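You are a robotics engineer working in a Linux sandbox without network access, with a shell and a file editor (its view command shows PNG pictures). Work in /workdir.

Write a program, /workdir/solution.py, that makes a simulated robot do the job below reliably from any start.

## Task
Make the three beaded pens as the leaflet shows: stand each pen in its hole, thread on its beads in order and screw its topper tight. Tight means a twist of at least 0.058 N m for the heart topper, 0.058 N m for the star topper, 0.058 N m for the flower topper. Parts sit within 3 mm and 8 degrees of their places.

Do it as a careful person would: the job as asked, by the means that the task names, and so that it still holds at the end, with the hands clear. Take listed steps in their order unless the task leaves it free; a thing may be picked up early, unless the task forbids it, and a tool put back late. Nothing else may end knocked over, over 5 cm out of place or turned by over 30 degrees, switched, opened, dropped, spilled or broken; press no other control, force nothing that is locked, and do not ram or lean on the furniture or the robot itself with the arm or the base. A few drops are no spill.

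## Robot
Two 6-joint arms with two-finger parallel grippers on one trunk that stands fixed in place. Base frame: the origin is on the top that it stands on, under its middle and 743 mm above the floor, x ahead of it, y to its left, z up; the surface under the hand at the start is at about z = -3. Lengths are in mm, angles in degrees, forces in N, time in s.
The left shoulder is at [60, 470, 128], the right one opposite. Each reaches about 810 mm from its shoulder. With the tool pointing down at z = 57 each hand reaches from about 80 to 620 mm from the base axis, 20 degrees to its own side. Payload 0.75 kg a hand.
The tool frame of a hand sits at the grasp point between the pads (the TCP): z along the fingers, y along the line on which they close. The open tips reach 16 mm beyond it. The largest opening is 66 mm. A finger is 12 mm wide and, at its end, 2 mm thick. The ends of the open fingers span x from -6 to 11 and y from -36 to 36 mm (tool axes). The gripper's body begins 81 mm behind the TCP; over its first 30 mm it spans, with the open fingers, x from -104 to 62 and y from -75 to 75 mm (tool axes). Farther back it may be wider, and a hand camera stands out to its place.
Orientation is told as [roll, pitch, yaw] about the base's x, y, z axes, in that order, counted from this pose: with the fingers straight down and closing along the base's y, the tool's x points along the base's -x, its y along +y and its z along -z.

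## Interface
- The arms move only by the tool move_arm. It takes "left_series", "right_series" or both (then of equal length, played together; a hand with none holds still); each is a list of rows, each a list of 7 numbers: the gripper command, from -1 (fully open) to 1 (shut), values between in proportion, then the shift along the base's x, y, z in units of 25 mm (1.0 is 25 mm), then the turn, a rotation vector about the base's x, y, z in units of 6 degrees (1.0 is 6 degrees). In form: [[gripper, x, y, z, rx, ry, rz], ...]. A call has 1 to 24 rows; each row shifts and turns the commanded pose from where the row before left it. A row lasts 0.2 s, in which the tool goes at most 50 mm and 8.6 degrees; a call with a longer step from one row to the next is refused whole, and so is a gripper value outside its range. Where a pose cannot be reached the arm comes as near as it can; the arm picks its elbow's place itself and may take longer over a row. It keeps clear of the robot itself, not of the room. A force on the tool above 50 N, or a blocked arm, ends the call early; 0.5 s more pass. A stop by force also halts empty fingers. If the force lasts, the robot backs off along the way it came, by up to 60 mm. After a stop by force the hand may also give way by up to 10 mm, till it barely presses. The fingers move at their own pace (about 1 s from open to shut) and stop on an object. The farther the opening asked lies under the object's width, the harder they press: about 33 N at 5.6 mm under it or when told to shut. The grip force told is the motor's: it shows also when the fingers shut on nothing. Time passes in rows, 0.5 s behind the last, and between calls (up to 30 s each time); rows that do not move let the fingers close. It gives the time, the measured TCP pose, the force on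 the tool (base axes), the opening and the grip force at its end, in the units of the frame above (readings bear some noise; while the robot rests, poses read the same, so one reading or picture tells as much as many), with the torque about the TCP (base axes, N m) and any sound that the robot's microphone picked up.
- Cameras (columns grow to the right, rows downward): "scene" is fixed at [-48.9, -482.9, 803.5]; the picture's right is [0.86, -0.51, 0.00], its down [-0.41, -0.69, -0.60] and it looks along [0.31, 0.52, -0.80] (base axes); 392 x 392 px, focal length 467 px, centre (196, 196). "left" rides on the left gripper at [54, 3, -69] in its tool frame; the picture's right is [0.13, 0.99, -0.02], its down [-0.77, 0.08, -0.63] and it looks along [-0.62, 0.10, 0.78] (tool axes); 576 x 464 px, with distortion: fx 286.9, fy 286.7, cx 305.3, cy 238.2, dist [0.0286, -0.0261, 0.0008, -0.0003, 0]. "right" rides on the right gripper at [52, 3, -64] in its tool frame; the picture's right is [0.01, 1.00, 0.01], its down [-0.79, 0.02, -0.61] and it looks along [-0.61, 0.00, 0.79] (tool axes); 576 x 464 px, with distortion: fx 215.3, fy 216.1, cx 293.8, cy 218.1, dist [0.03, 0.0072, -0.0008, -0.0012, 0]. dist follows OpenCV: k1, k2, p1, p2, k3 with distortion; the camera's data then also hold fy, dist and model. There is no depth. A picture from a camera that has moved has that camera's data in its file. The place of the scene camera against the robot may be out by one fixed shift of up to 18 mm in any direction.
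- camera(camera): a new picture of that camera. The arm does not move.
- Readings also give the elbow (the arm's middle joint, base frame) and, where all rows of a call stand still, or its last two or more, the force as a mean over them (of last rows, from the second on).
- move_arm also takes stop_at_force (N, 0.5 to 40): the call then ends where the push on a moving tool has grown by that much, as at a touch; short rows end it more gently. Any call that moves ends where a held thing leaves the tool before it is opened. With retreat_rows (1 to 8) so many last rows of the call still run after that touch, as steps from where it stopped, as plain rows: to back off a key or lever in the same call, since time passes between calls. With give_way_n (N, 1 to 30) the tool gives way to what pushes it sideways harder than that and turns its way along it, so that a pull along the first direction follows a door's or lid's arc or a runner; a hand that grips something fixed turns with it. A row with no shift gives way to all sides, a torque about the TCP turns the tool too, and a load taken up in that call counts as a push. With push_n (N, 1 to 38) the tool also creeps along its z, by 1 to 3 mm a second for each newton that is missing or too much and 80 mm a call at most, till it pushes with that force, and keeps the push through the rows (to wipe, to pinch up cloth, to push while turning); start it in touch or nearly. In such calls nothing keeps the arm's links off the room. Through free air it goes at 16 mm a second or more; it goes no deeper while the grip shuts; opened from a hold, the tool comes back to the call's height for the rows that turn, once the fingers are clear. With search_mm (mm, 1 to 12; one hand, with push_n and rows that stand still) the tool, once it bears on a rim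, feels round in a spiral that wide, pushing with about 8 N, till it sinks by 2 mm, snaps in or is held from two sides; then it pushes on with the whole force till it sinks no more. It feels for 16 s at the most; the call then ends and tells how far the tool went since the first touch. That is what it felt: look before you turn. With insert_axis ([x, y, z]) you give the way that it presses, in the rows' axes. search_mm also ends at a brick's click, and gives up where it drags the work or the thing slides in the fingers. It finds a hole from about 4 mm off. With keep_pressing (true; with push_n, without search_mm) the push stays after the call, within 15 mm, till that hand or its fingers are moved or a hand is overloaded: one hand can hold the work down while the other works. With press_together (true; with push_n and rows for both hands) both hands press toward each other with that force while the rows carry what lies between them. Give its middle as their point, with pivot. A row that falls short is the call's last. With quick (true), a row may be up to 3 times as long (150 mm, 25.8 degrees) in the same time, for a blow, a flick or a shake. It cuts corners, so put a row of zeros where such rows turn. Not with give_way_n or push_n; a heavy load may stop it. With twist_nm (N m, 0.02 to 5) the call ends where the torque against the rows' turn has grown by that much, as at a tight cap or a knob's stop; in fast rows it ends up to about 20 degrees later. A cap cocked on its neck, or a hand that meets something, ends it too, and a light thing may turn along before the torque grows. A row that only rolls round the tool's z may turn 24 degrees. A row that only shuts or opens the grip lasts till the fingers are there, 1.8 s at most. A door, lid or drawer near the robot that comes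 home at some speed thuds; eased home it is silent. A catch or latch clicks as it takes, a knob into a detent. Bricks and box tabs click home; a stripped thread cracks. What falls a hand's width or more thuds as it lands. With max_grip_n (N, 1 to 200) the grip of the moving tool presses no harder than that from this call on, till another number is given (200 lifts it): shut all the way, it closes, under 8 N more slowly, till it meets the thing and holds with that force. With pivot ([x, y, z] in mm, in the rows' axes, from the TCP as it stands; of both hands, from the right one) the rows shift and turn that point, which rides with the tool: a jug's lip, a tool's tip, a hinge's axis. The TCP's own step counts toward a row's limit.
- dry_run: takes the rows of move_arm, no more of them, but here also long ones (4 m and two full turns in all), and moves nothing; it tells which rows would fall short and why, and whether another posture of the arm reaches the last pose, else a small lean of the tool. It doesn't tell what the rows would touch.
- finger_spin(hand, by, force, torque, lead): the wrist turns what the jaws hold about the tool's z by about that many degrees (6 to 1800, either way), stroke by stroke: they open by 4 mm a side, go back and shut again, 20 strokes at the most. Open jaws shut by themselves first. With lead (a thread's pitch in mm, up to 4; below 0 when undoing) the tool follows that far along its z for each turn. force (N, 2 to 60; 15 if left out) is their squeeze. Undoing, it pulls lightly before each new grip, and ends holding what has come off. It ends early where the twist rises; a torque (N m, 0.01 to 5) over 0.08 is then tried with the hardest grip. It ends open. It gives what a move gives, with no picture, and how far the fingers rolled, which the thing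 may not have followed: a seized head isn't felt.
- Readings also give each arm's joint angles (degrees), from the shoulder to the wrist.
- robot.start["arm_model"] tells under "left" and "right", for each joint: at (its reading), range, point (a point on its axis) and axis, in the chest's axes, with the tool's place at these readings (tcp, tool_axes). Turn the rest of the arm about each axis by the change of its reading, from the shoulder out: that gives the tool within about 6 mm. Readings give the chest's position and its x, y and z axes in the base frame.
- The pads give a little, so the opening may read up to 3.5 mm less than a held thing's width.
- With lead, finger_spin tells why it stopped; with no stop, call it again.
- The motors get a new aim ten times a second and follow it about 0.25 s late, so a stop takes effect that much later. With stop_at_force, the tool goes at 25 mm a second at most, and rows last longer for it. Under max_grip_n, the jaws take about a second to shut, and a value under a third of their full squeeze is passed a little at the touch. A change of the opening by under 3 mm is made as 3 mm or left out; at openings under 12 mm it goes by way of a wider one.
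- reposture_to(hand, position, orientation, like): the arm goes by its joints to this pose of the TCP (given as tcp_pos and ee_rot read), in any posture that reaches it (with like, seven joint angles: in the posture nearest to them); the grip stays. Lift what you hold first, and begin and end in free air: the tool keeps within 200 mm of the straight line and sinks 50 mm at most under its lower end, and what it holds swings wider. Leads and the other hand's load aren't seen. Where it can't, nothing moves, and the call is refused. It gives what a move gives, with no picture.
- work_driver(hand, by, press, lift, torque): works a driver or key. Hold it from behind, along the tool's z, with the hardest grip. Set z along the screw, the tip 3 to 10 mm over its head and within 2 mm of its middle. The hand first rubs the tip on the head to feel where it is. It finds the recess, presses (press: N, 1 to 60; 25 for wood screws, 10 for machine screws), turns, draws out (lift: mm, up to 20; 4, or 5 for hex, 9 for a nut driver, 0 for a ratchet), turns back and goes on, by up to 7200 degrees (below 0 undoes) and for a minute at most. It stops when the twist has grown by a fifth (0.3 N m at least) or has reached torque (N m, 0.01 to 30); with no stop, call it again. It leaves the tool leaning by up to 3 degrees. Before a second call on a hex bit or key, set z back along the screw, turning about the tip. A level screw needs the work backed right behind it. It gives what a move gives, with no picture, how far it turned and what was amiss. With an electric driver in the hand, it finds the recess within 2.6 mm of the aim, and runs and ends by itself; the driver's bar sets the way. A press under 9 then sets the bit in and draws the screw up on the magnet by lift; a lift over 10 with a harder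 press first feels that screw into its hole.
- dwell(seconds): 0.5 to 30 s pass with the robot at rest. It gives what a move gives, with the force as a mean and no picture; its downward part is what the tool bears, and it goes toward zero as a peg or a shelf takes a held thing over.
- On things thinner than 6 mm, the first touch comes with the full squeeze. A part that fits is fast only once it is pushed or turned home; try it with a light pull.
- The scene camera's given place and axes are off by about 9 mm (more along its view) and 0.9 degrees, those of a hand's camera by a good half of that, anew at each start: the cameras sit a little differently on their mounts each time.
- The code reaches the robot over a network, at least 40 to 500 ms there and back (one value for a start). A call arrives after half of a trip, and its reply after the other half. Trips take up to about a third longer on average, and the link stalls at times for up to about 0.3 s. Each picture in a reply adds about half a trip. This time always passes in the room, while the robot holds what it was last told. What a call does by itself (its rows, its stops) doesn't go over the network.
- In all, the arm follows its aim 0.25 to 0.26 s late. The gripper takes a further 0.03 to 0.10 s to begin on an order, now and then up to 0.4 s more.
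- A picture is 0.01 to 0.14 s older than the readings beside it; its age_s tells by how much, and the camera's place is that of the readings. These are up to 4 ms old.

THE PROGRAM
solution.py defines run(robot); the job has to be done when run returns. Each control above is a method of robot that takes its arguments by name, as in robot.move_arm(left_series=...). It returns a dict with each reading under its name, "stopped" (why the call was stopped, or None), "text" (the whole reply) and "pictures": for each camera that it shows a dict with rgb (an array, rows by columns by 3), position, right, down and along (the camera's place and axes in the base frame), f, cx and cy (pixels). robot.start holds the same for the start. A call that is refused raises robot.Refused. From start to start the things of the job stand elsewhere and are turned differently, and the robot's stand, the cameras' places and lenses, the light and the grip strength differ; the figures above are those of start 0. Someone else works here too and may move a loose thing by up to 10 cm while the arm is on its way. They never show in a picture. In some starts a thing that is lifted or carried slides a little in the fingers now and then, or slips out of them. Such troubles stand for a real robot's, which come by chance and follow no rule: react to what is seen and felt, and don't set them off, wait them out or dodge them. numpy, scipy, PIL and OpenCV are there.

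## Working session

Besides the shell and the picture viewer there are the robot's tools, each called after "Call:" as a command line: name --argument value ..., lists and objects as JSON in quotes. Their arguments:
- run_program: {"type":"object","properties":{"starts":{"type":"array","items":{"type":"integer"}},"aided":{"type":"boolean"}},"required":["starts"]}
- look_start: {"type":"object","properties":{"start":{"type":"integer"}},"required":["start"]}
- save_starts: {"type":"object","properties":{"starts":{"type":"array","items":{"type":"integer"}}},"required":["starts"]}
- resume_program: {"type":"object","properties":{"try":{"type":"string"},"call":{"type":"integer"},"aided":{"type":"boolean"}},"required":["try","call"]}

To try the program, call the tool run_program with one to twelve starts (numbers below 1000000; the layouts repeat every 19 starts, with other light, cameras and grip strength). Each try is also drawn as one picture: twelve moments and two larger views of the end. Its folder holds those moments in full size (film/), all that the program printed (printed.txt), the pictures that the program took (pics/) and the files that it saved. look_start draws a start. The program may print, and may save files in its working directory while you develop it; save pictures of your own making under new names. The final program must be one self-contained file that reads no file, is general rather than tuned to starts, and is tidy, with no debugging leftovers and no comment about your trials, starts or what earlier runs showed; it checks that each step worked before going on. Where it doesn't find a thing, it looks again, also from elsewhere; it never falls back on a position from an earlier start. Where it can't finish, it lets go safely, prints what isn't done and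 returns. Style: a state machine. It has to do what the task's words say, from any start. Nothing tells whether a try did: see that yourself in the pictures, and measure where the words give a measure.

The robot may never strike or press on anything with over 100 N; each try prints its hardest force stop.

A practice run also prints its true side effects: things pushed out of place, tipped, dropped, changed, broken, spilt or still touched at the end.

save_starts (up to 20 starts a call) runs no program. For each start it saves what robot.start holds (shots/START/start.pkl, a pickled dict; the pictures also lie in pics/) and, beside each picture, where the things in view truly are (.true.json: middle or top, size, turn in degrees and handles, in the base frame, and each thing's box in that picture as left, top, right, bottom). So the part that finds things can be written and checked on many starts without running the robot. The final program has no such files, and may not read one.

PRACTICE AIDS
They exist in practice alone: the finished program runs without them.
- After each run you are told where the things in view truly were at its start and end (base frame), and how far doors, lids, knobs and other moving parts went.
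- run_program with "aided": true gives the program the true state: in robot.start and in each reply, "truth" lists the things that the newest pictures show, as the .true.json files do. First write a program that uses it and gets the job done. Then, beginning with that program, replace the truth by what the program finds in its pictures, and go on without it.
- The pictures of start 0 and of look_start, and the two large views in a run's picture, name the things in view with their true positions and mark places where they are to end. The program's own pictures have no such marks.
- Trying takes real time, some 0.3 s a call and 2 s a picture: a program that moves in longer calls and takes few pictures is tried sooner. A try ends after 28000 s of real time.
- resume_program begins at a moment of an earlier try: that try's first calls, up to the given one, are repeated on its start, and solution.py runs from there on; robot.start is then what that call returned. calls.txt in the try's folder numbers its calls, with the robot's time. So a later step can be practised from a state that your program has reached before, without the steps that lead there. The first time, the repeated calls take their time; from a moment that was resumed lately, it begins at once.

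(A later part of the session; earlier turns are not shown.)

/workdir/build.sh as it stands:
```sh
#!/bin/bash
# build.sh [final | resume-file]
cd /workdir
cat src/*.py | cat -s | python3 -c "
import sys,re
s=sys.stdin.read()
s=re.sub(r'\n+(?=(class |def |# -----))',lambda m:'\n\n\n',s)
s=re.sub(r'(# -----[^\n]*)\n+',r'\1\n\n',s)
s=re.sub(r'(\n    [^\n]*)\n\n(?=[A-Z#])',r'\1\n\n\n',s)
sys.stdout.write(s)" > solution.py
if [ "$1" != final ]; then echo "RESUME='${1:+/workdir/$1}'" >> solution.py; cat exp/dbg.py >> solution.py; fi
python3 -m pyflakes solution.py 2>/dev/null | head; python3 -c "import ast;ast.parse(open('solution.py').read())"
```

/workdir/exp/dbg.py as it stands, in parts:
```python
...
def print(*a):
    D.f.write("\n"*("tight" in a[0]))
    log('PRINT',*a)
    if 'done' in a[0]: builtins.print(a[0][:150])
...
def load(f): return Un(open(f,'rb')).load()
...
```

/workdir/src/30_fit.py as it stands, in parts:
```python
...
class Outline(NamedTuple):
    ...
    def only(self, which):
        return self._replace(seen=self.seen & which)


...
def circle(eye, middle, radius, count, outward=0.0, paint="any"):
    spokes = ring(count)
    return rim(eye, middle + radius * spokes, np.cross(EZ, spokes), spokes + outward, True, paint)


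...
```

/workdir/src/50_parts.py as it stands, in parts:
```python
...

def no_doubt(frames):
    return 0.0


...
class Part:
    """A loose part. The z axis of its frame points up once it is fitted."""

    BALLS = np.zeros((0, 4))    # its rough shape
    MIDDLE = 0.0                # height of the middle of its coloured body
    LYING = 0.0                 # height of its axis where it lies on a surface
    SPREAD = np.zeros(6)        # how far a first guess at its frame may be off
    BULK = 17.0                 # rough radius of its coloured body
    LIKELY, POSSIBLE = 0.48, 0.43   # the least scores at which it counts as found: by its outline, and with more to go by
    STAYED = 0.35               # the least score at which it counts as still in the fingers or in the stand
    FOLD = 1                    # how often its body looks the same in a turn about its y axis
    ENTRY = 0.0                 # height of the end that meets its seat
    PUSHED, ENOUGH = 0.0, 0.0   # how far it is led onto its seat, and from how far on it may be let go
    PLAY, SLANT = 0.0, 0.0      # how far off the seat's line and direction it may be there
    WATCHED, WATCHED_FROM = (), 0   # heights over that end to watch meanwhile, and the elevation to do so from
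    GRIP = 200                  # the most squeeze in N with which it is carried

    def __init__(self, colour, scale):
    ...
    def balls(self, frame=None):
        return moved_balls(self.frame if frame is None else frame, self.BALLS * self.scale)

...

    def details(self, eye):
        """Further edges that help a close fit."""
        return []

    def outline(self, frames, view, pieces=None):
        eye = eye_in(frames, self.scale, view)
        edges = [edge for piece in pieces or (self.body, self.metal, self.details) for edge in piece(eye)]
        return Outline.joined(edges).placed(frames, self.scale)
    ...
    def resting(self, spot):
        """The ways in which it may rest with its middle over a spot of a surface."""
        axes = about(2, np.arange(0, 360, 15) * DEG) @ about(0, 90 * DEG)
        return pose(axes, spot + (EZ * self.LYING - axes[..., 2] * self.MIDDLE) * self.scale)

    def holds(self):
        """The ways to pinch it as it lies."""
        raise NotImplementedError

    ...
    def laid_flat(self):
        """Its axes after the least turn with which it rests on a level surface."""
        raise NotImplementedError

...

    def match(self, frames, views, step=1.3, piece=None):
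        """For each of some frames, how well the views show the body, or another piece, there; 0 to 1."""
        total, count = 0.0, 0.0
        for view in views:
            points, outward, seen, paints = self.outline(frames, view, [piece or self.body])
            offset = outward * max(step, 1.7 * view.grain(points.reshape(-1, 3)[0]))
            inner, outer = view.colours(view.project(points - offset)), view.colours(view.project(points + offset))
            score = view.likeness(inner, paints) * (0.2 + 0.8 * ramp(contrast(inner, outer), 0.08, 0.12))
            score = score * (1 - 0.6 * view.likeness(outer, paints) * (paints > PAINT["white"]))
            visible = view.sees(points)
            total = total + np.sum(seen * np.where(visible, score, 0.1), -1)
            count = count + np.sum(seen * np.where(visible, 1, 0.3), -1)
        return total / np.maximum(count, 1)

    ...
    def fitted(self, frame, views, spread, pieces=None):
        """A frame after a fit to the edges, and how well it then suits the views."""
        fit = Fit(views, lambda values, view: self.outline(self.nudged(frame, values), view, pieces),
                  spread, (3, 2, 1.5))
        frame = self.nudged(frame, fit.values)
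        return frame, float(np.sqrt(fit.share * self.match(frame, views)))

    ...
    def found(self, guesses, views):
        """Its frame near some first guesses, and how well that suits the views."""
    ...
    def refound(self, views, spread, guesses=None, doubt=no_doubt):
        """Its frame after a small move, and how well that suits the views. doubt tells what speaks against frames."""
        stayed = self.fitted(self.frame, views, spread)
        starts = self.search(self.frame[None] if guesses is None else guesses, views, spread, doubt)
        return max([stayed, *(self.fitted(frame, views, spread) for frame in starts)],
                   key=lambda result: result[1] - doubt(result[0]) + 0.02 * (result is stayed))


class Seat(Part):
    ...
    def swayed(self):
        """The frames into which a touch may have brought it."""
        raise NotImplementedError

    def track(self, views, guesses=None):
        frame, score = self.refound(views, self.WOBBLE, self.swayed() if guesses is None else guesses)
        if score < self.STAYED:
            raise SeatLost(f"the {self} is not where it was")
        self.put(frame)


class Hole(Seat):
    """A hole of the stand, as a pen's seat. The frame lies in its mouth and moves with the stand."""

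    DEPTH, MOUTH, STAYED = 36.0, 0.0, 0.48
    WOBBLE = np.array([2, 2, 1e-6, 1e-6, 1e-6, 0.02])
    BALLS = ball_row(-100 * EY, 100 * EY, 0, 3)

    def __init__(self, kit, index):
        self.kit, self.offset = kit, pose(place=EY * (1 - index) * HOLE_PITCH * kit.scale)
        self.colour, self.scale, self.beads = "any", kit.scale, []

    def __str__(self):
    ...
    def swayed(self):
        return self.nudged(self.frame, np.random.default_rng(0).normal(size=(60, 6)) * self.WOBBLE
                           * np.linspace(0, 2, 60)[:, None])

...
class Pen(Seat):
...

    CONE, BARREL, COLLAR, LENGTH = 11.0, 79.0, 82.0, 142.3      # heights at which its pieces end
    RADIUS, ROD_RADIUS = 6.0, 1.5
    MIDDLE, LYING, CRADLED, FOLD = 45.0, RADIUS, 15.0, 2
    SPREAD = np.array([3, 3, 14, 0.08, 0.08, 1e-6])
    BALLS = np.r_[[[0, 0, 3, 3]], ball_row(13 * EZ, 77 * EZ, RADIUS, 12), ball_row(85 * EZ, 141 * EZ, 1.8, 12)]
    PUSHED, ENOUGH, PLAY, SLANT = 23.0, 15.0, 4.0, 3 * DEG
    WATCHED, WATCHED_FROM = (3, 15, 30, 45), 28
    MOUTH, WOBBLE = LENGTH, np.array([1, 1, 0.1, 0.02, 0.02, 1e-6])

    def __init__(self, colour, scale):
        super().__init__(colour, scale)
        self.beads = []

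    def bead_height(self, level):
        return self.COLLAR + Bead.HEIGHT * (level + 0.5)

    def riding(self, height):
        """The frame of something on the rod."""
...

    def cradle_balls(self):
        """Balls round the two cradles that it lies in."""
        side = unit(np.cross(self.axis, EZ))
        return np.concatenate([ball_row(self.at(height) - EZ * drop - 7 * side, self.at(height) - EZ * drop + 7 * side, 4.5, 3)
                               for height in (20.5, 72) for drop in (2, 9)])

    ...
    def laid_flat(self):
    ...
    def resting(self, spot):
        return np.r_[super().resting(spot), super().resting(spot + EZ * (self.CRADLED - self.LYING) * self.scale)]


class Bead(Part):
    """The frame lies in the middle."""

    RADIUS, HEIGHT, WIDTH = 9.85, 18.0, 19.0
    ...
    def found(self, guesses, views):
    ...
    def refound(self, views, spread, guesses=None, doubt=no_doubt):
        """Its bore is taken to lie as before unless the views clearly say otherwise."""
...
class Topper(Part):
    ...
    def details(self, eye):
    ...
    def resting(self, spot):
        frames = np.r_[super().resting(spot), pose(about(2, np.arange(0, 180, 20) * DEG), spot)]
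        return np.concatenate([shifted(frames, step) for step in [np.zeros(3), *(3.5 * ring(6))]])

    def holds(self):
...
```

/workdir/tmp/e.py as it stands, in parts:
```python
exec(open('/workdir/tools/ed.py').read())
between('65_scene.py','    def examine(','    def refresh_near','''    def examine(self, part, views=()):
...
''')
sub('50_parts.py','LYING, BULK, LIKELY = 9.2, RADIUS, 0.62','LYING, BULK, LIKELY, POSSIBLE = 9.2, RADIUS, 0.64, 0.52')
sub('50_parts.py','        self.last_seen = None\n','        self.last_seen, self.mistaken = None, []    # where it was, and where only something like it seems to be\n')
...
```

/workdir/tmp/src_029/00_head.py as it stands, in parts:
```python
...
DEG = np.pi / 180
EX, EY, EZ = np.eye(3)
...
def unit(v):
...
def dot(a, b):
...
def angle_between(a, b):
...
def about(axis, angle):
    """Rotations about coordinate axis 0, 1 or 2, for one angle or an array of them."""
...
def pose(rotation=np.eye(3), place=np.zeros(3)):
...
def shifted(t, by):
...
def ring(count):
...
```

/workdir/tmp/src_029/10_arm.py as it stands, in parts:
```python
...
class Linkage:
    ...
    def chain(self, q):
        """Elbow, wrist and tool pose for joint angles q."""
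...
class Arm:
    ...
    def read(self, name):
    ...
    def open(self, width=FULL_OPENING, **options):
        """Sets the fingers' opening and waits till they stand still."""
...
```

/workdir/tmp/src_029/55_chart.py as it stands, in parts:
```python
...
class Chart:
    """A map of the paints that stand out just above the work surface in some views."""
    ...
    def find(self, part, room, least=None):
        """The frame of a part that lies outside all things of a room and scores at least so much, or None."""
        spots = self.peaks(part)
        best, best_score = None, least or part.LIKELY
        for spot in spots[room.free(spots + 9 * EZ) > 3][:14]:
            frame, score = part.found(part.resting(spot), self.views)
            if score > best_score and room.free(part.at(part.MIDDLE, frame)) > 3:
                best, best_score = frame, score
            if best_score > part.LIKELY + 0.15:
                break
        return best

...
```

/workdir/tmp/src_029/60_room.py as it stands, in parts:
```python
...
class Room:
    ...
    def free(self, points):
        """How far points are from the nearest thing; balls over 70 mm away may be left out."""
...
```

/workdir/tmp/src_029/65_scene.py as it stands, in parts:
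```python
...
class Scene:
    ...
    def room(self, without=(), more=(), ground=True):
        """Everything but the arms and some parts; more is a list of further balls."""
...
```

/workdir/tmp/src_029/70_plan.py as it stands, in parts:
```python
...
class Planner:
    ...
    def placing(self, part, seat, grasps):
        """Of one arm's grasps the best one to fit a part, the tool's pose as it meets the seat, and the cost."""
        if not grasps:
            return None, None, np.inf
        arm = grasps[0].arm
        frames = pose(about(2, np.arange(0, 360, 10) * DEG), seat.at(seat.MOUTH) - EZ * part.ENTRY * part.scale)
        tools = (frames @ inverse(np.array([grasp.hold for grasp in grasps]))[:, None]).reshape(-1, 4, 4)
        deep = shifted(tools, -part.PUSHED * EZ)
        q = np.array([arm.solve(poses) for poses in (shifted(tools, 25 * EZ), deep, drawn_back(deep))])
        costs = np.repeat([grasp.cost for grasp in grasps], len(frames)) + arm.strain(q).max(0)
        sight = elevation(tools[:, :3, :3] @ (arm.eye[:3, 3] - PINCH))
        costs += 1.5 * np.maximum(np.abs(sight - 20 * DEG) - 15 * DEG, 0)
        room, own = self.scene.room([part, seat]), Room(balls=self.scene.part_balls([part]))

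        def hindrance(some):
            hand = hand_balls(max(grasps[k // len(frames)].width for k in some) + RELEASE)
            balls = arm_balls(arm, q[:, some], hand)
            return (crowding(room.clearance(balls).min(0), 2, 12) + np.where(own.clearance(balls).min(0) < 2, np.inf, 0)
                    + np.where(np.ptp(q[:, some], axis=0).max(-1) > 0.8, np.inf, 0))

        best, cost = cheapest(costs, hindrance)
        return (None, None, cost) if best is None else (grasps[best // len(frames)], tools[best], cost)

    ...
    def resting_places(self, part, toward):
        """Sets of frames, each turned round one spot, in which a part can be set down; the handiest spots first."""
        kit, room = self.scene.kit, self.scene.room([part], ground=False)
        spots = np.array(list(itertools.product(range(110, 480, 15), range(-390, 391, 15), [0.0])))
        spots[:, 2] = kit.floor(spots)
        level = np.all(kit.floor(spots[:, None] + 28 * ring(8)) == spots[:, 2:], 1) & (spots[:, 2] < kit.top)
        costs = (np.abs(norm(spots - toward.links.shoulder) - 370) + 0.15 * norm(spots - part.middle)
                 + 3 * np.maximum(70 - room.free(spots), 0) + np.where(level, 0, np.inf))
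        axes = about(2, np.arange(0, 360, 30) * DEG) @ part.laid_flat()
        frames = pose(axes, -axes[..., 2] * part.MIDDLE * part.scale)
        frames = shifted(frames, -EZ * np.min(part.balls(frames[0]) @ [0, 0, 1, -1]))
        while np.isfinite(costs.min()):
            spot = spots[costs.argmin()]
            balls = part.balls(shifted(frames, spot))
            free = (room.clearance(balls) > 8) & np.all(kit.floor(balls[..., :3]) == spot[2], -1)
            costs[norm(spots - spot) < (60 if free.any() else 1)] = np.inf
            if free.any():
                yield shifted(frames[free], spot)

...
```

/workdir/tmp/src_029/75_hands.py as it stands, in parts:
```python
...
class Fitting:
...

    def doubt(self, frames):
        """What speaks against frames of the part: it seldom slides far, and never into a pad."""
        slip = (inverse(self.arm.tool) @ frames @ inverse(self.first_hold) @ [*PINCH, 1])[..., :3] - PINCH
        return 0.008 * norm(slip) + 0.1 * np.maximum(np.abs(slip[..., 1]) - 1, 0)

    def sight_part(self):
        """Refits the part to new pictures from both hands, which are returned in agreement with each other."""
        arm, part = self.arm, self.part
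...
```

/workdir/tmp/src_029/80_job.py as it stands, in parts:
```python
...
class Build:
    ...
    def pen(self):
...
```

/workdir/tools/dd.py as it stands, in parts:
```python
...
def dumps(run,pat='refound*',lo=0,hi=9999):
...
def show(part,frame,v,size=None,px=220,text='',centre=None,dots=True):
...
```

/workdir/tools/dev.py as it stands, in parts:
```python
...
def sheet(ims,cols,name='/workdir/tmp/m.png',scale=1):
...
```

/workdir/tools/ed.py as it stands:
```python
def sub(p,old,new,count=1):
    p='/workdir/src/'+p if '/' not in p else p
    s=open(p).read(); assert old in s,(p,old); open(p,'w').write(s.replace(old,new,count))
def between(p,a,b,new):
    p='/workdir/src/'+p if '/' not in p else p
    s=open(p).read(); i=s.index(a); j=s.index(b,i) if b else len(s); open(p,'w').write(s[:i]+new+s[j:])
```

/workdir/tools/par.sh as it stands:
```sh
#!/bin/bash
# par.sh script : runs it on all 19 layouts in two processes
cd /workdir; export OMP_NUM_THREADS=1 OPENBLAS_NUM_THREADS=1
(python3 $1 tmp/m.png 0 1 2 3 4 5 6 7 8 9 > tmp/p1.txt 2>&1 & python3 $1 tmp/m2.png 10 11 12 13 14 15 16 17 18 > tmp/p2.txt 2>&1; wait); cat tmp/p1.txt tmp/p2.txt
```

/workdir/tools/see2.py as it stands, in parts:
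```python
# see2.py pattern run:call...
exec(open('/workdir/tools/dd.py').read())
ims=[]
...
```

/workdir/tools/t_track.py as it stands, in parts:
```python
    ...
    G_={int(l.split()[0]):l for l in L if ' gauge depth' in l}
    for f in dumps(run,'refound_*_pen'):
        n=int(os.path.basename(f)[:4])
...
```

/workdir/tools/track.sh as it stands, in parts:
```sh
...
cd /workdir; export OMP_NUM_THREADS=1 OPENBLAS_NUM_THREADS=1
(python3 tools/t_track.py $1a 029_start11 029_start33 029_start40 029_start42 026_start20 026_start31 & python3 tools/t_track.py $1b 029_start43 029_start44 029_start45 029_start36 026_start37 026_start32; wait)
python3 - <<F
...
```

```bash
cd /workdir && python3 - <<'E'
exec(open('/workdir/tools/ed.py').read())
sub('50_parts.py','''    def track(self, views, guesses=None):
        frame, score = self.refound(views, self.WOBBLE, self.swayed() if guesses is None else guesses)
''','''    def doubt(self, frames):
        """What speaks against some frames."""
        return 0.0

    def track(self, views, guesses=None):
        frame, score = self.refound(views, self.WOBBLE, self.swayed() if guesses is None else guesses, self.doubt)
''')
sub('50_parts.py','''    def cradle_balls(self):
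''','''    def doubt(self, frames):
        return 0.1 * np.maximum(angle_between(frames[..., :3, 2], self.fitted_in.axis) - self.SLANT, 0) / DEG

    def cradle_balls(self):
''')
E
tools/track.sh x6
python3 - <<'E'
exec(open('/workdir/tools/ed.py').read())
sub('50_parts.py','''    def match(self, frames, views, step=1.3, piece=None):
        """Once''','''    def details(self, eye):
        from_above = unit(eye - self.COLLAR * EZ)[..., 2] > 0.6
        far = dot(ring(24), unit(eye * [1, 1, 0])) < 0.1
        return [circle(eye, self.COLLAR * EZ, self.RADIUS, 24).only(from_above & far & (not self.beads))]

    def match(self, frames, views, step=1.3, piece=None):
        """Once''')
E
tools/track.sh x7; NEW=1 python3 tools/see2.py '*_pen' 026_start20:202 029_start11:345 029_start11:399 029_start11:403
```

```text
n 463 aside on rod [ 0.53  0.86  2.11  3.54 11.19] rms 1.12
topper [0.49 0.65 0.78 1.83]
score [0.58 0.61 0.66 0.73 0.79] tilt [1.6 2.4 2.8 3.1 3.3]
change [0.04 0.44 1.52]
911 302 white bead 0 d 14.0 aside 0.2 (6.0) sc 0.77 (0.61) tilt 1.3 (4.7)
911 345 white bead 0 d -1.0 aside 3.3 (0.3) sc 0.84 (0.50) tilt 1.1 (2.0)
911 348 white bead 0 d 13.0 aside 0.5 (9.0) sc 0.77 (0.53) tilt 2.0 (5.7)
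911 355 white bead 0 d -0.4 aside 11.0 (10.5) sc 0.77 (0.59) tilt 0.9 (3.4)
911 369 white bead 0 d -0.6 aside 5.4 (14.4) sc 0.77 (0.50) tilt 0.5 (8.2)
911 393 white bead 0 d -18.5 aside 0.4 (10.9) sc 0.67 (0.50) tilt 1.6 (6.0)
911 399 white bead 0 d -1.1 aside 10.8 (12.9) sc 0.69 (0.48) tilt 1.5 (3.3)
911 403 white bead 0 d -1.9 aside 3.1 (0.5) sc 0.75 (0.45) tilt 2.6 (3.5)
911 406 white bead 0 d -0.1 aside 2.9 (0.2) sc 0.75 (0.41) tilt 2.5 (4.3)
933 462 red bead 1 d 11.5 aside 3.6 (3.6) sc 0.77 (0.77) tilt 1.6 (1.6)
940 390 white bead 1 d 13.3 aside 2.8 (2.8) sc 0.78 (0.77) tilt 0.5 (0.4)
620 530 flower topper 3 d 4.0 aside 1.8 (0.5) sc 0.61 (0.77) tilt 1.6 (3.9)
631 380 red bead 1 d 12.2 aside 3.1 (3.1) sc 0.84 (0.76) tilt 1.9 (2.0)
945 531 pink bead 2 d 12.7 aside 3.4 (3.4) sc 0.75 (0.85) tilt 1.9 (1.9)
936 294 white bead 0 d 12.6 aside 2.9 (2.3) sc 0.81 (0.85) tilt 2.3 (1.6)
936 336 purple bead 1 d 11.8 aside 4.6 (4.6) sc 0.88 (0.82) tilt 1.6 (1.6)
637 185 yellow bead 0 d -18.6 aside 2.8 (4.3) sc 0.77 (0.50) tilt 0.2 (3.1)
637 197 yellow bead 0 d -1.4 aside 6.2 (0.8) sc 0.77 (0.50) tilt 0.1 (2.8)
637 200 yellow bead 0 d 12.7 aside 11.2 (11.3) sc 0.74 (0.58) tilt 3.0 (3.4)
637 380 white bead 1 d 11.7 aside 3.7 (3.6) sc 0.73 (0.64) tilt 1.9 (1.8)
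632 363 teal bead 1 d 11.3 aside 3.1 (3.1) sc 0.72 (0.61) tilt 1.7 (1.0)
632 501 white bead 2 d 11.7 aside 3.0 (3.0) sc 0.66 (0.54) tilt 2.8 (2.8)
n 463 aside on rod [ 0.54  0.84  2.07  3.54 11.14] rms 1.11
topper [0.49 0.65 0.78 1.83]
score [0.58 0.61 0.66 0.73 0.79] tilt [1.6 2.4 2.8 3.1 3.3]
change [0.05 0.48 1.58]
911 302 white bead 0 d 14.0 aside 0.3 (6.0) sc 0.77 (0.61) tilt 1.3 (4.7)
911 345 white bead 0 d -1.0 aside 3.5 (0.3) sc 0.85 (0.50) tilt 1.2 (2.0)
911 348 white bead 0 d 13.0 aside 0.7 (9.0) sc 0.78 (0.53) tilt 1.8 (5.7)
911 355 white bead 0 d -0.4 aside 11.0 (10.5) sc 0.78 (0.59) tilt 0.9 (3.4)
911 369 white bead 0 d -0.7 aside 5.3 (14.4) sc 0.78 (0.50) tilt 0.6 (8.2)
911 393 white bead 0 d -18.5 aside 2.2 (10.9) sc 0.71 (0.50) tilt 2.5 (6.0)
911 399 white bead 0 d -1.1 aside 11.3 (12.9) sc 0.69 (0.48) tilt 1.8 (3.3)
911 403 white bead 0 d -1.9 aside 3.1 (0.5) sc 0.76 (0.45) tilt 2.6 (3.5)
911 406 white bead 0 d 0.0 aside 2.4 (0.2) sc 0.74 (0.41) tilt 3.0 (4.3)
933 462 red bead 1 d 11.5 aside 3.6 (3.6) sc 0.77 (0.77) tilt 1.6 (1.6)
940 390 white bead 1 d 13.3 aside 2.8 (2.8) sc 0.78 (0.77) tilt 0.5 (0.4)
620 530 flower topper 3 d 4.0 aside 1.8 (0.5) sc 0.61 (0.77) tilt 1.6 (3.9)
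631 380 red bead 1 d 12.2 aside 3.1 (3.1) sc 0.84 (0.76) tilt 1.9 (2.0)
944 257 blue bead 0 d 13.0 aside 1.1 (1.2) sc 0.77 (0.77) tilt 0.4 (1.6)
945 531 pink bead 2 d 12.7 aside 3.4 (3.4) sc 0.75 (0.85) tilt 1.9 (1.9)
936 294 white bead 0 d 12.6 aside 3.3 (2.3) sc 0.82 (0.85) tilt 2.7 (1.6)
936 336 purple bead 1 d 11.8 aside 4.6 (4.6) sc 0.88 (0.82) tilt 1.6 (1.6)
637 185 yellow bead 0 d -18.6 aside 2.8 (4.3) sc 0.76 (0.50) tilt 0.2 (3.1)
637 197 yellow bead 0 d -1.3 aside 6.2 (0.8) sc 0.77 (0.50) tilt 0.2 (2.8)
637 200 yellow bead 0 d 12.7 aside 11.1 (11.3) sc 0.74 (0.58) tilt 3.1 (3.4)
637 380 white bead 1 d 11.7 aside 3.7 (3.6) sc 0.73 (0.64) tilt 1.9 (1.8)
632 363 teal bead 1 d 11.3 aside 3.1 (3.1) sc 0.72 (0.61) tilt 1.7 (1.0)
632 501 white bead 2 d 11.7 aside 3.0 (3.0) sc 0.66 (0.54) tilt 2.8 (2.8)
```

View /workdir/tmp/m.png

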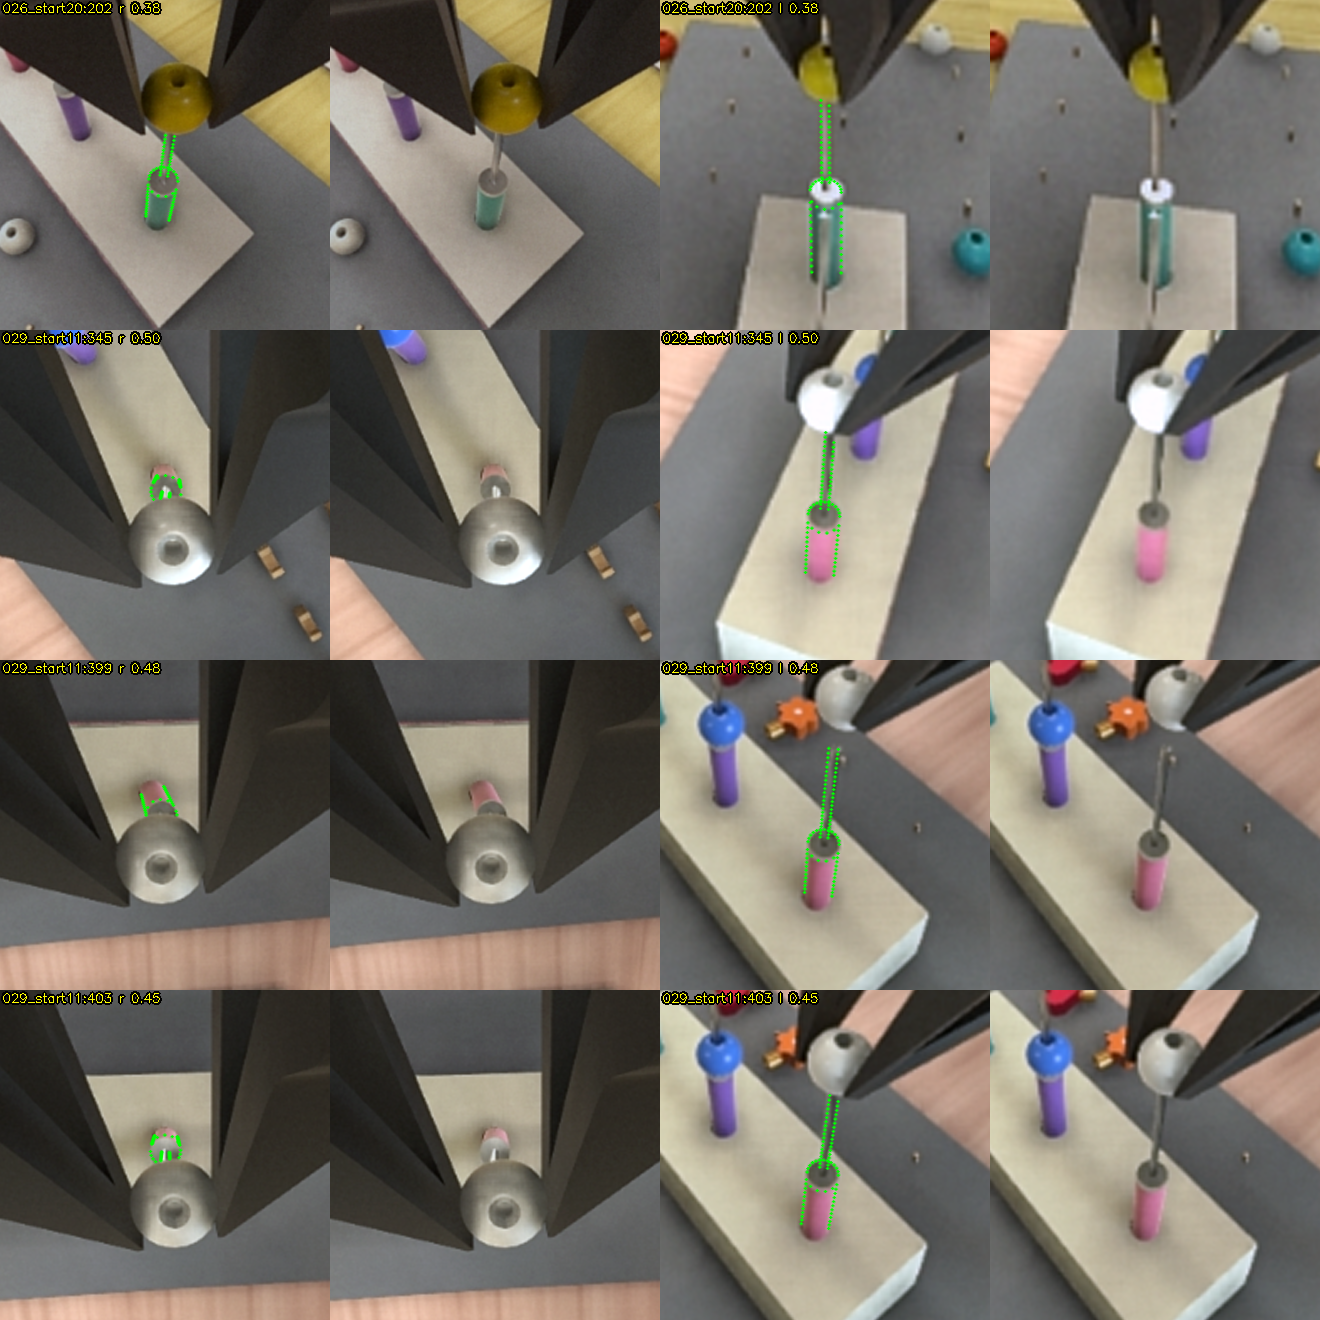

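```bash
cd /workdir && python3 - <<'E'
exec(open('/workdir/tools/ed.py').read())
sub('50_parts.py','''self.fitted_in.axis) - self.SLANT, 0) / DEG''','''self.fitted_in.axis) - self.LEAN, 0) / DEG''')
sub('50_parts.py','''    MOUTH, WOBBLE = LENGTH, np.array([1, 1, 0.1, 0.02, 0.02, 1e-6])
''','''    MOUTH, WOBBLE = LENGTH, np.array([1, 1, 0.1, 0.02, 0.02, 1e-6])
    LEAN = 4 * DEG      # the most that its hole allows
''')
sub('70_plan.py','''        costs += 1.5 * np.maximum(np.abs(sight - 20 * DEG) - 15 * DEG, 0)
''','''        costs += np.interp(sight / DEG, [-90, 5, 35, 60, 90], [2.5, 0, 0, 0.65, 3.5])
''')
sub('50_parts.py','''    def holds(self):
        """The ways to pinch it as it lies."""
''','''    def propped(self, spot):
        """The rarer ways: on an edge, or leaning on something."""
        return self.resting(spot + 5 * EZ)

    def set_on(self, axes, spot):
        """Frames with some axes in which it touches a surface, its middle over a spot of it."""
        frames = pose(axes, -axes[..., 2] * self.MIDDLE * self.scale)
        return shifted(frames, spot - EZ * np.min(self.balls(frames) @ [0, 0, 1, -1], -1, keepdims=True))

    def holds(self):
        """The ways to pinch it as it lies."""
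''')
sub('50_parts.py','''(self.CRADLED - self.LYING) * self.scale)]
''','''(self.CRADLED - self.LYING) * self.scale)]

    def propped(self, spot):
        headings, tilts = np.array(list(itertools.product(range(0, 360, 12), (60, 72, 82, 98, 108)))).T * DEG
        return scattered(self.set_on(about(2, headings) @ about(0, tilts), spot), 8)
''')
sub('50_parts.py','''        frames = np.r_[super().resting(spot), pose(about(2, np.arange(0, 180, 20) * DEG), spot)]
        return np.concatenate([shifted(frames, step) for step in [np.zeros(3), *(3.5 * ring(6))]])
''','''        return scattered(np.r_[super().resting(spot), pose(about(2, np.arange(0, 180, 20) * DEG), spot)], 3.5)

    def propped(self, spot):
        headings, tilts, rolls = np.array(list(itertools.product(
            range(0, 360, 24), (0, 45), range(0, 360 // self.FOLD, 24)))).T * DEG
        return scattered(self.set_on(about(2, headings) @ about(0, tilts) @ about(1, rolls + np.pi / 2), spot), 4)
''')
sub('50_parts.py','''def no_doubt(frames):
''','''def scattered(frames, by):
    return np.concatenate([shifted(frames, step) for step in [np.zeros(3), *(by * ring(6))]])


def no_doubt(frames):
''')
sub('70_plan.py','''        axes = about(2, np.arange(0, 360, 30) * DEG) @ part.laid_flat()
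        frames = pose(axes, -axes[..., 2] * part.MIDDLE * part.scale)
        frames = shifted(frames, -EZ * np.min(part.balls(frames[0]) @ [0, 0, 1, -1]))
''','''        frames = part.set_on(about(2, np.arange(0, 360, 30) * DEG) @ part.laid_flat(), np.zeros(3))
''')
sub('55_chart.py','''        for spot in spots[room.free(spots + 9 * EZ) > 3][:14]:
            frame, score = part.found(part.resting(spot), self.views)
''','''        spots = spots[room.free(spots + 9 * EZ) > 3]
        for guesses in itertools.chain(map(part.resting, spots[:14]), map(part.propped, spots[:4])):
            frame, score = part.found(guesses, self.views)
''')
E
grep -n "def shifted" -A8 src/00_head.py; grep -n "def floor" -A10 src/40_kit.py; grep -n "def free" -A14 src/60_room.py
cat > tmp/t1.py <<'E'
exec(open('/workdir/tools/dd.py').read())
S=[]
rng=np.random.default_rng(1)
for run in ('029_start11','029_start40','029_start43'):
  for f in dumps(run,'refound_*_pen')[::3]:
    pen,views,spread,guesses,(frame,score)=load(f)
    if not pen.fitted_in: continue
    d=unit(np.r_[rng.normal(size=2),0])*rng.uniform(18,60)
    k=pen.fitted_in.kit; k.frame=shifted(k.frame,d); pen.frame=shifted(pen.frame,d)
    S.append(pen.refound(views,pen.WOBBLE,pen.swayed(),pen.doubt)[1])
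print(np.sort(S).round(2))
ims=[]
for f in dumps('029_start41','refound_flower*',550,590):
    part,views,spread,guesses,(frame,score)=load(f)
    job,_=load(dumps('029_start41','S_SEEK',570,580)[0])
    t=time.time(); fr=Chart(job.scene.kit,views[:2]).find(part,job.scene.room(),part.POSSIBLE)
    print(f[-40:],None if fr is None else part.fitted(fr,views,part.SPREAD)[1],time.time()-t)
    if fr is not None: ims+=[show(part,fr,v) for v in views[:2]]
    fr=Chart(job.scene.kit,views[:1]).find(part,job.scene.room(),part.STAYED); print(' single',None if fr is None else part.fitted(fr,views[:1],part.SPREAD)[1])
sheet(ims,6)
E
python3 tmp/t1.py
```

```text
105:def shifted(t, by):
106-    return pose(t[..., :3, :3], t[..., :3, 3] + by)
107-
108-
109-def turned(t, rotation, pivot):
110-    return pose(rotation, pivot - rotation @ pivot) @ t
111-
112-
113-def apply(t, points):
120:    def floor(self, points):
121-        """The height of the surface at the places of points."""
122-        over = [np.all(np.abs(apply(inverse(frame), points)[..., :2]) < half * self.scale, -1)
123-                for frame, half in ((self.frame, STAND_HALF), (self.board_frame, BOARD_HALF))]
124-        return np.select(over, [self.top, self.board], self.table)
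125-
126-
68:    def free(self, points):
69-        """How far points are from the nearest thing; balls over 70 mm away may be left out."""
70-        centres = points.reshape(-1, 3)
71-        gaps = centres[:, 2] - self.table
72-        for back, half in self.boxes:
73-            beyond = np.abs(apply(back, centres)) - half
74-            gaps = np.minimum(gaps, norm(np.maximum(beyond, 0)) + np.minimum(beyond.max(-1), 0))
75-        near = self.balls[np.all((self.balls[:, :3] > centres.min(0, initial=1e6) - 70 - self.balls[:, 3:])
76-                                 & (self.balls[:, :3] < centres.max(0, initial=-1e6) + 70 + self.balls[:, 3:]), 1)]
77-        if len(near):
78-            gaps = np.minimum(gaps, (cdist(centres, near[:, :3]) - near[:, 3]).min(1))
79-        return gaps.reshape(points.shape[:-1])
80-
81-
82-class Route:
[0.1 0.1 0.1 0.1 0.1 0.1 0.1 0.1 0.1 0.1 0.1 0.1 0.1 0.1 0.1 0.1 0.1 0.1 0.2 0.2 0.2 0.2 0.2 0.2 0.2 0.2 0.2 0.2 0.2 0.2 0.2 0.2 0.2 0.2 0.2 0.2 0.2 0.2 0.2 0.2 0.2 0.2 0.2 0.3 0.3 0.3 0.3 0.3 0.3
 0.3 0.3 0.3 0.3 0.3 0.3 0.3 0.3 0.3 0.3 0.3 0.3]
rt41/dump/0553_refound_flower_topper.pkl 0.9021668605265857 0.35124921798706055
 single 0.8976810285243471
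rt41/dump/0574_refound_flower_topper.pkl 0.6824103387917526 0.6307713985443115
 single 0.6543207489612913
rt41/dump/0583_refound_flower_topper.pkl 0.7617156533382706 0.6592905521392822
 single 0.6502837152439747
```

View /workdir/tmp/m.png

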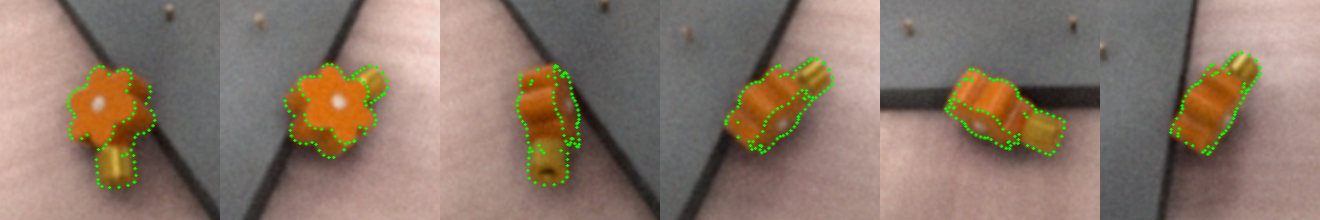

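```bash
cd /workdir && diff -r tmp/src_029 src | head -120 && python3 - <<'E'
exec(open('/workdir/tools/ed.py').read())
sub('50_parts.py','''        if score < self.STAYED:
            raise SeatLost''','''        if score < self.POSSIBLE:
            raise SeatLost''')
sub('50_parts.py','DEPTH, MOUTH, STAYED = 36.0, 0.0, 0.48','DEPTH, MOUTH, POSSIBLE = 36.0, 0.0, 0.48')
sub('50_parts.py','counts as still in the fingers or in the stand','counts as still in the fingers')
E
tools/par.sh tools/t_find.py; tools/par.sh tools/t_false.py
```

```text
diff -r tmp/src_029/50_parts.py src/50_parts.py
17a18,21
> def scattered(frames, by):
>     return np.concatenate([shifted(frames, step) for step in [np.zeros(3), *(by * ring(6))]])
> 
> 
96a101,109
>     def propped(self, spot):
>         """The rarer ways: on an edge, or leaning on something."""
>         return self.resting(spot + 5 * EZ)
> 
>     def set_on(self, axes, spot):
>         """Frames with some axes in which it touches a surface, its middle over a spot of it."""
>         frames = pose(axes, -axes[..., 2] * self.MIDDLE * self.scale)
>         return shifted(frames, spot - EZ * np.min(self.balls(frames) @ [0, 0, 1, -1], -1, keepdims=True))
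> 
212a226,229
>     def doubt(self, frames):
>         """What speaks against some frames."""
>         return 0.0
> 
214c231
<         frame, score = self.refound(views, self.WOBBLE, self.swayed() if guesses is None else guesses)
---
>         frame, score = self.refound(views, self.WOBBLE, self.swayed() if guesses is None else guesses, self.doubt)
267a285
>     LEAN = 4 * DEG      # the most that its hole allows
292a311,313
>     def doubt(self, frames):
>         return 0.1 * np.maximum(angle_between(frames[..., :3, 2], self.fitted_in.axis) - self.LEAN, 0) / DEG
> 
302c323,325
<         edges = [flanks(eye, np.linspace(foot + 2, self.BARREL - 3, 12), self.RADIUS, self.colour),
---
>         barrel = flanks(eye, np.linspace(foot + 2, self.BARREL - 3, 12), self.RADIUS, self.colour)
>         grazed = (unit(eye - barrel.points)[..., 2] > 0.8) & bool(self.fitted_in)
>         edges = [barrel._replace(paints=np.where(grazed, PAINT["any"], barrel.paints)),
314a338,347
>     def details(self, eye):
>         from_above = unit(eye - self.COLLAR * EZ)[..., 2] > 0.6
>         far = dot(ring(24), unit(eye * [1, 1, 0])) < 0.1
>         return [circle(eye, self.COLLAR * EZ, self.RADIUS, 24).only(from_above & far & (not self.beads))]
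> 
>     def match(self, frames, views, step=1.3, piece=None):
>         """Once it stands, the rod tells most about its lean."""
>         pieces = (self.body, self.metal) if self.fitted_in else (piece,)
>         return np.mean([Part.match(self, frames, views, step, each) for each in pieces], 0)
> 
329a363,366
>     def propped(self, spot):
>         headings, tilts = np.array(list(itertools.product(range(0, 360, 12), (60, 72, 82, 98, 108)))).T * DEG
>         return scattered(self.set_on(about(2, headings) @ about(0, tilts), spot), 8)
> 
490,491c527,532
<         frames = np.r_[super().resting(spot), pose(about(2, np.arange(0, 180, 20) * DEG), spot)]
<         return np.concatenate([shifted(frames, step) for step in [np.zeros(3), *(3.5 * ring(6))]])
---
>         return scattered(np.r_[super().resting(spot), pose(about(2, np.arange(0, 180, 20) * DEG), spot)], 3.5)
> 
>     def propped(self, spot):
>         headings, tilts, rolls = np.array(list(itertools.product(
>             range(0, 360, 24), (0, 45), range(0, 360 // self.FOLD, 24)))).T * DEG
>         return scattered(self.set_on(about(2, headings) @ about(0, tilts) @ about(1, rolls + np.pi / 2), spot), 4)
diff -r tmp/src_029/55_chart.py src/55_chart.py
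69,70c69,71
<         for spot in spots[room.free(spots + 9 * EZ) > 3][:14]:
<             frame, score = part.found(part.resting(spot), self.views)
---
>         spots = spots[room.free(spots + 9 * EZ) > 3]
>         for guesses in itertools.chain(map(part.resting, spots[:14]), map(part.propped, spots[:4])):
>             frame, score = part.found(guesses, self.views)
diff -r tmp/src_029/70_plan.py src/70_plan.py
75c75
<         costs += 1.5 * np.maximum(np.abs(sight - 20 * DEG) - 15 * DEG, 0)
---
>         costs += np.interp(sight / DEG, [-90, 5, 35, 60, 90], [2.5, 0, 0, 0.65, 3.5])
100,102c100
<         axes = about(2, np.arange(0, 360, 30) * DEG) @ part.laid_flat()
<         frames = pose(axes, -axes[..., 2] * part.MIDDLE * part.scale)
<         frames = shifted(frames, -EZ * np.min(part.balls(frames[0]) @ [0, 0, 1, -1]))
---
>         frames = part.set_on(about(2, np.arange(0, 360, 30) * DEG) @ part.laid_flat(), np.zeros(3))
0 1s 4s piwhrepire|publwhpuye|teyetewhor 
1 1s 4s piwhrepire|publwhpuye|teyetewhor 
2 1s 5s piwhrepire|teblwhteye|puyepuwhor 
3 1s 4s piwhrepire|publwhpuye|teyetewhor yeB 75
4 1s 5s piwhrepire|teblwhteye|puyepuwhor 
5 1s 5s piwhrepire|publwhpuye|teyetewhor 
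6 1s 4s piwhrepire|teblwhteye|puyepuwhor 
7 1s 5s piwhrepire|teblwhteye|puyepuwhor 
8 1s 4s piwhrepire|teblwhteye|puyepuwhor 
9 1s 5s piwhrepire|teblwhteye|puyepuwhor 
10 1s 6s piwhrepire|teblwhteye|puyepuwhor whB 71
11 1s 5s piwhrepire|publwhpuye|teyetewhor 
12 1s 4s piwhrepire|publwhpuye|teyetewhor 
13 1s 5s piwhrepire|publwhpuye|teyetewhor 
14 1s 5s piwhrepire|teblwhteye|puyepuwhor 
15 1s 6s piwhrepire|teblwhteye|puyepuwhor 
16 1s 4s piwhrepire|teblwhteye|puyepuwhor 
17 1s 4s piwhrepire|teblwhteye|puyepuwhor 
18 1s 5s piwhrepire|publwhpuye|teyetewhor **orT 80
0 {'Pen': 0.83, 'Bead': 0.83, 'Topper': 0.7} []
1 {'Pen': 0.87, 'Bead': 0.86, 'Topper': 0.64} ['white bead 0.56']
2 {'Pen': 0.89, 'Bead': 0.83, 'Topper': 0.6} ['blue bead 0.66', 'teal bead 0.41']
3 {'Pen': 0.87, 'Bead': 0.75, 'Topper': 0.66} ['blue bead 0.38']
4 {'Pen': 0.73, 'Bead': 0.81, 'Topper': 0.8} ['white bead 0.61']
5 {'Pen': 0.71, 'Bead': 0.91, 'Topper': 0.76} ['blue bead 0.63', 'white bead 0.60']
6 {'Pen': 0.83, 'Bead': 0.85, 'Topper': 0.69} ['white bead 0.66']
7 {'Pen': 0.83, 'Bead': 0.91, 'Topper': 0.81} ['blue bead 0.46']
8 {'Pen': 0.81, 'Bead': 0.78, 'Topper': 0.63} ['blue bead 0.52']
9 {'Pen': 0.82, 'Bead': 0.82, 'Topper': 0.79} ['blue bead 0.54']
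10 {'Pen': 0.69, 'Bead': 0.71, 'Topper': 0.82} []
11 {'Pen': 0.81, 'Bead': 0.88, 'Topper': 0.73} []
12 {'Pen': 0.78, 'Bead': 0.9, 'Topper': 0.74} ['blue bead 0.51']
13 {'Pen': 0.87, 'Bead': 0.79, 'Topper': 0.73} ['white bead 0.47']
14 {'Pen': 0.73, 'Bead': 0.79, 'Topper': 0.77} ['blue bead 0.55', 'white bead 0.49']
15 {'Pen': 0.8, 'Bead': 0.83, 'Topper': 0.73} ['blue bead 0.45', 'white bead 0.40']
16 {'Pen': 0.7, 'Bead': 0.86, 'Topper': 0.69} ['blue bead 0.66']
17 {'Pen': 0.87, 'Bead': 0.83, 'Topper': 0.76} ['pink bead 0.41', 'teal bead 0.40']
18 {'Pen': 0.83, 'Bead': 0.85, 'Topper': 0.66} []
```

View /workdir/tmp/m2.png

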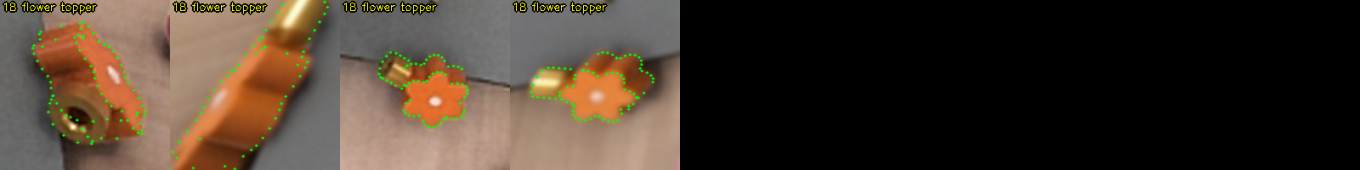

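```bash
cd /workdir && cat tools/t_plan.py; ls runs/029_start41/dump | grep -E "^05(4|5|6|7)"
```

```text
exec(open('/workdir/tools/dev.py').read())
for k in map(int,sys.argv[2:]):
    sc,rec,V,T=scene_of(k); pl=Planner(sc); out=[]; t0=time.time(); used=[]
    def get(kind,c):
        p=[p for p in sc.parts if isinstance(p,kind) and p.colour==c and p not in used][0]; used.append(p); return p
    pens=[get(Pen,r[0]) for r in rec]
    for lev in range(5):
        for h in ((2,1,0) if lev==0 else (0,1,2)):
            pen=pens[h]; part=pen if lev==0 else get(Bead if lev<4 else Topper,rec[h][lev]); seat=Hole(sc.kit,h) if lev==0 else pen
            g,c=pl.direct(part,seat)
            o='%s%.1f'%(g.arm.side[0] if g else '**',c)
            if lev<4: o=''
            if c>6:
                t1=time.time();g,f=pl.detour(part,seat,[pl.grasps(a,part) for a in sc.arms]); o+='[%s %.0fs]'%(g and '%s %.1f %s'%(g.arm.side,g.cost,f[:3,3].round()),time.time()-t1)
            if 0: o+='(%s h%d at %s ax %s)'%(part,h,part.middle.round(),part.axis.round(1))
            out.append(o); part.fitted_in=seat
            if lev==0: pen.put(shifted(seat.frame,-36*EZ*pen.scale))
            elif lev<4: pen.beads.append(part); pen.put(pen.frame)
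            else:
                part.frame=pen.riding(138)
                try:
                    tu,tl=pl.screwing(pen,part); q=sc.other(tu).solve(tl); out.append('<%s p%.0f %s t%.1f>'%(tu.side[0],90+elevation(tl[:3,2])/DEG,(q[3:]/DEG).round().astype(int),90+elevation(tu.forward(pl.over(tu,part))[:3,2])/DEG))
                except Setback as e: out.append('**SCREW')
    print(k,'%.0fs'%(time.time()-t0),' '.join(out),flush=True)
0542_S_CHECK.pkl
0547_S_LOCATE.pkl
0547_refound_pink_bead.pkl
0547_refound_pink_pen.pkl
0547_refound_stand.pkl
0553_S_TAKE.pkl
0553_refound_flower_topper.pkl
0566_S_RECOVER.pkl
0568_S_LOCATE.pkl
0574_S_RECOVER.pkl
0574_S_SEEK.pkl
0574_refound_flower_topper.pkl
```

```bash
cd /workdir && tools/par.sh tools/t_plan.py | sed 's/<[^>]*>//g; s/  */ /g'; ./build.sh runs/029_start41/dump/0566_S_RECOVER.pkl
```

```text
0 5s r3.1 l2.9 r2.8 
1 16s l2.9 **inf[right 3.3 [ 159. -141. 3.] 3s] r8.5[right 3.6 [ 159. -177. 3.] 9s] 
2 7s r3.9 r4.4 r2.9 
3 26s l2.8 l4.0 **inf[left 3.3 [ 87. -88. 4.] 21s] 
4 7s l4.0 l3.2 r1.6 
5 12s l13.9[left 3.2 [120. 125. -3.] 7s] l2.6 r2.8 
6 5s r2.6 l2.9 r2.7 
7 11s l3.0 **inf[right 3.2 [ 122. -123. 5.] 5s] r1.1 
8 4s r2.8 l2.9 r3.3 
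9 5s r2.7 l2.8 r4.9 
10 5s r9.1[right 4.3 [199. 187. -1.] 1s] l3.3 r2.9 
11 17s r3.4 r3.0 r6.9[left 3.3 [ 162. -137. 1.] 12s] 
12 4s l3.9 l3.7 r3.6 
13 15s r2.8 r3.2 **inf[right 3.5 [ 164. -191. 1.] 11s] 
14 6s r2.8 l3.1 r3.6 
15 8s r3.6 r3.4 r3.1 
16 11s l4.1 l7.8[left 3.9 [122. -92. -0.] 6s] r2.4 
17 10s r4.9 l8.2[left 2.5 [ 126. -113. -4.] 4s] r2.7 
18 14s r2.4 l3.3 r6.8[right 3.1 [ 128. -115. 4.] 8s] 
```

Call:
resume_program --try "029_start41" --call 566 --aided true

```text
start 41: the program ran to its end; ended at 1937 s after 377 calls; force stops 0; side effects: none; picture: runs/030_start41/film.png
truly, at the start (base frame, mm): pink pen middle [269.0, 217.0, 22.0], turned -86.0 degrees; white bead middle [259.0, -255.0, 17.0], turned -111.0 degrees; red bead middle [441.0, -259.0, 17.0], turned -27.0 degrees; pink bead middle [301.0, -287.0, 17.0], turned -136.0 degrees; purple pen middle [273.0, 162.0, 22.0], turned -86.0 degrees; blue bead middle [177.0, -173.0, 4.0], turned 34.0 degrees; white bead middle [419.0, -172.0, 17.0], turned -22.0 degrees; purple bead middle [228.0, -31.0, 17.0], turned -77.0 degrees; teal pen middle [265.0, 272.0, 22.0], turned -86.0 degrees; yellow bead middle [440.0, -24.0, 4.0], turned 50.0 degrees; teal bead middle [181.0, -248.0, 4.0], turned -85.0 degrees; white bead middle [233.0, -108.0, 17.0], turned -60.0 degrees; heart topper middle [102.0, -80.0, 1.0], turned -142.0 degrees; star topper middle [226.0, 111.0, 14.0], turned -158.0 degrees; flower topper middle [190.0, -37.0, 7.0], turned 155.0 degrees; pen stand middle [313.0, 6.0, 29.0], turned -86.0 degrees
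truly, at the end (base frame, mm): pink pen middle [304.0, 76.0, 88.0], turned -60.0 degrees; white bead middle [314.0, -68.0, 146.0], turned 178.0 degrees; red bead middle [305.0, 77.0, 127.0], turned 63.0 degrees; pink bead middle [305.0, 77.0, 146.0], turned -102.0 degrees; purple pen middle [308.0, 4.0, 88.0], turned -140.0 degrees; blue bead middle [308.0, 4.0, 108.0], turned 165.0 degrees; white bead middle [307.0, 3.0, 127.0], turned 111.0 degrees; purple bead middle [307.0, 3.0, 146.0], turned 73.0 degrees; teal pen middle [316.0, -66.0, 88.0], turned 156.0 degrees; yellow bead middle [315.0, -67.0, 108.0], turned 102.0 degrees; teal bead middle [315.0, -68.0, 127.0], turned -80.0 degrees; white bead middle [304.0, 76.0, 108.0], turned 142.0 degrees; heart topper middle [306.0, 77.0, 172.0], turned 94.0 degrees; star topper middle [305.0, 3.0, 174.0], turned 94.0 degrees; flower topper middle [190.0, -44.0, 8.0], turned 74.0 degrees; teal t-shirt middle [354.0, 520.0, 30.0], its own corners (two of the hem, then the upper outer ends) [[274.0, 519.0, -3.0], [348.0, 543.0, -4.0], [378.0, 423.0, -4.0], [289.0, 589.0, -2.0]], the middle of its top edge [450.0, 474.0, -3.0], 17% lying open
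not done: fit the flower topper, tighten the flower topper, turn the flower topper to the front
```

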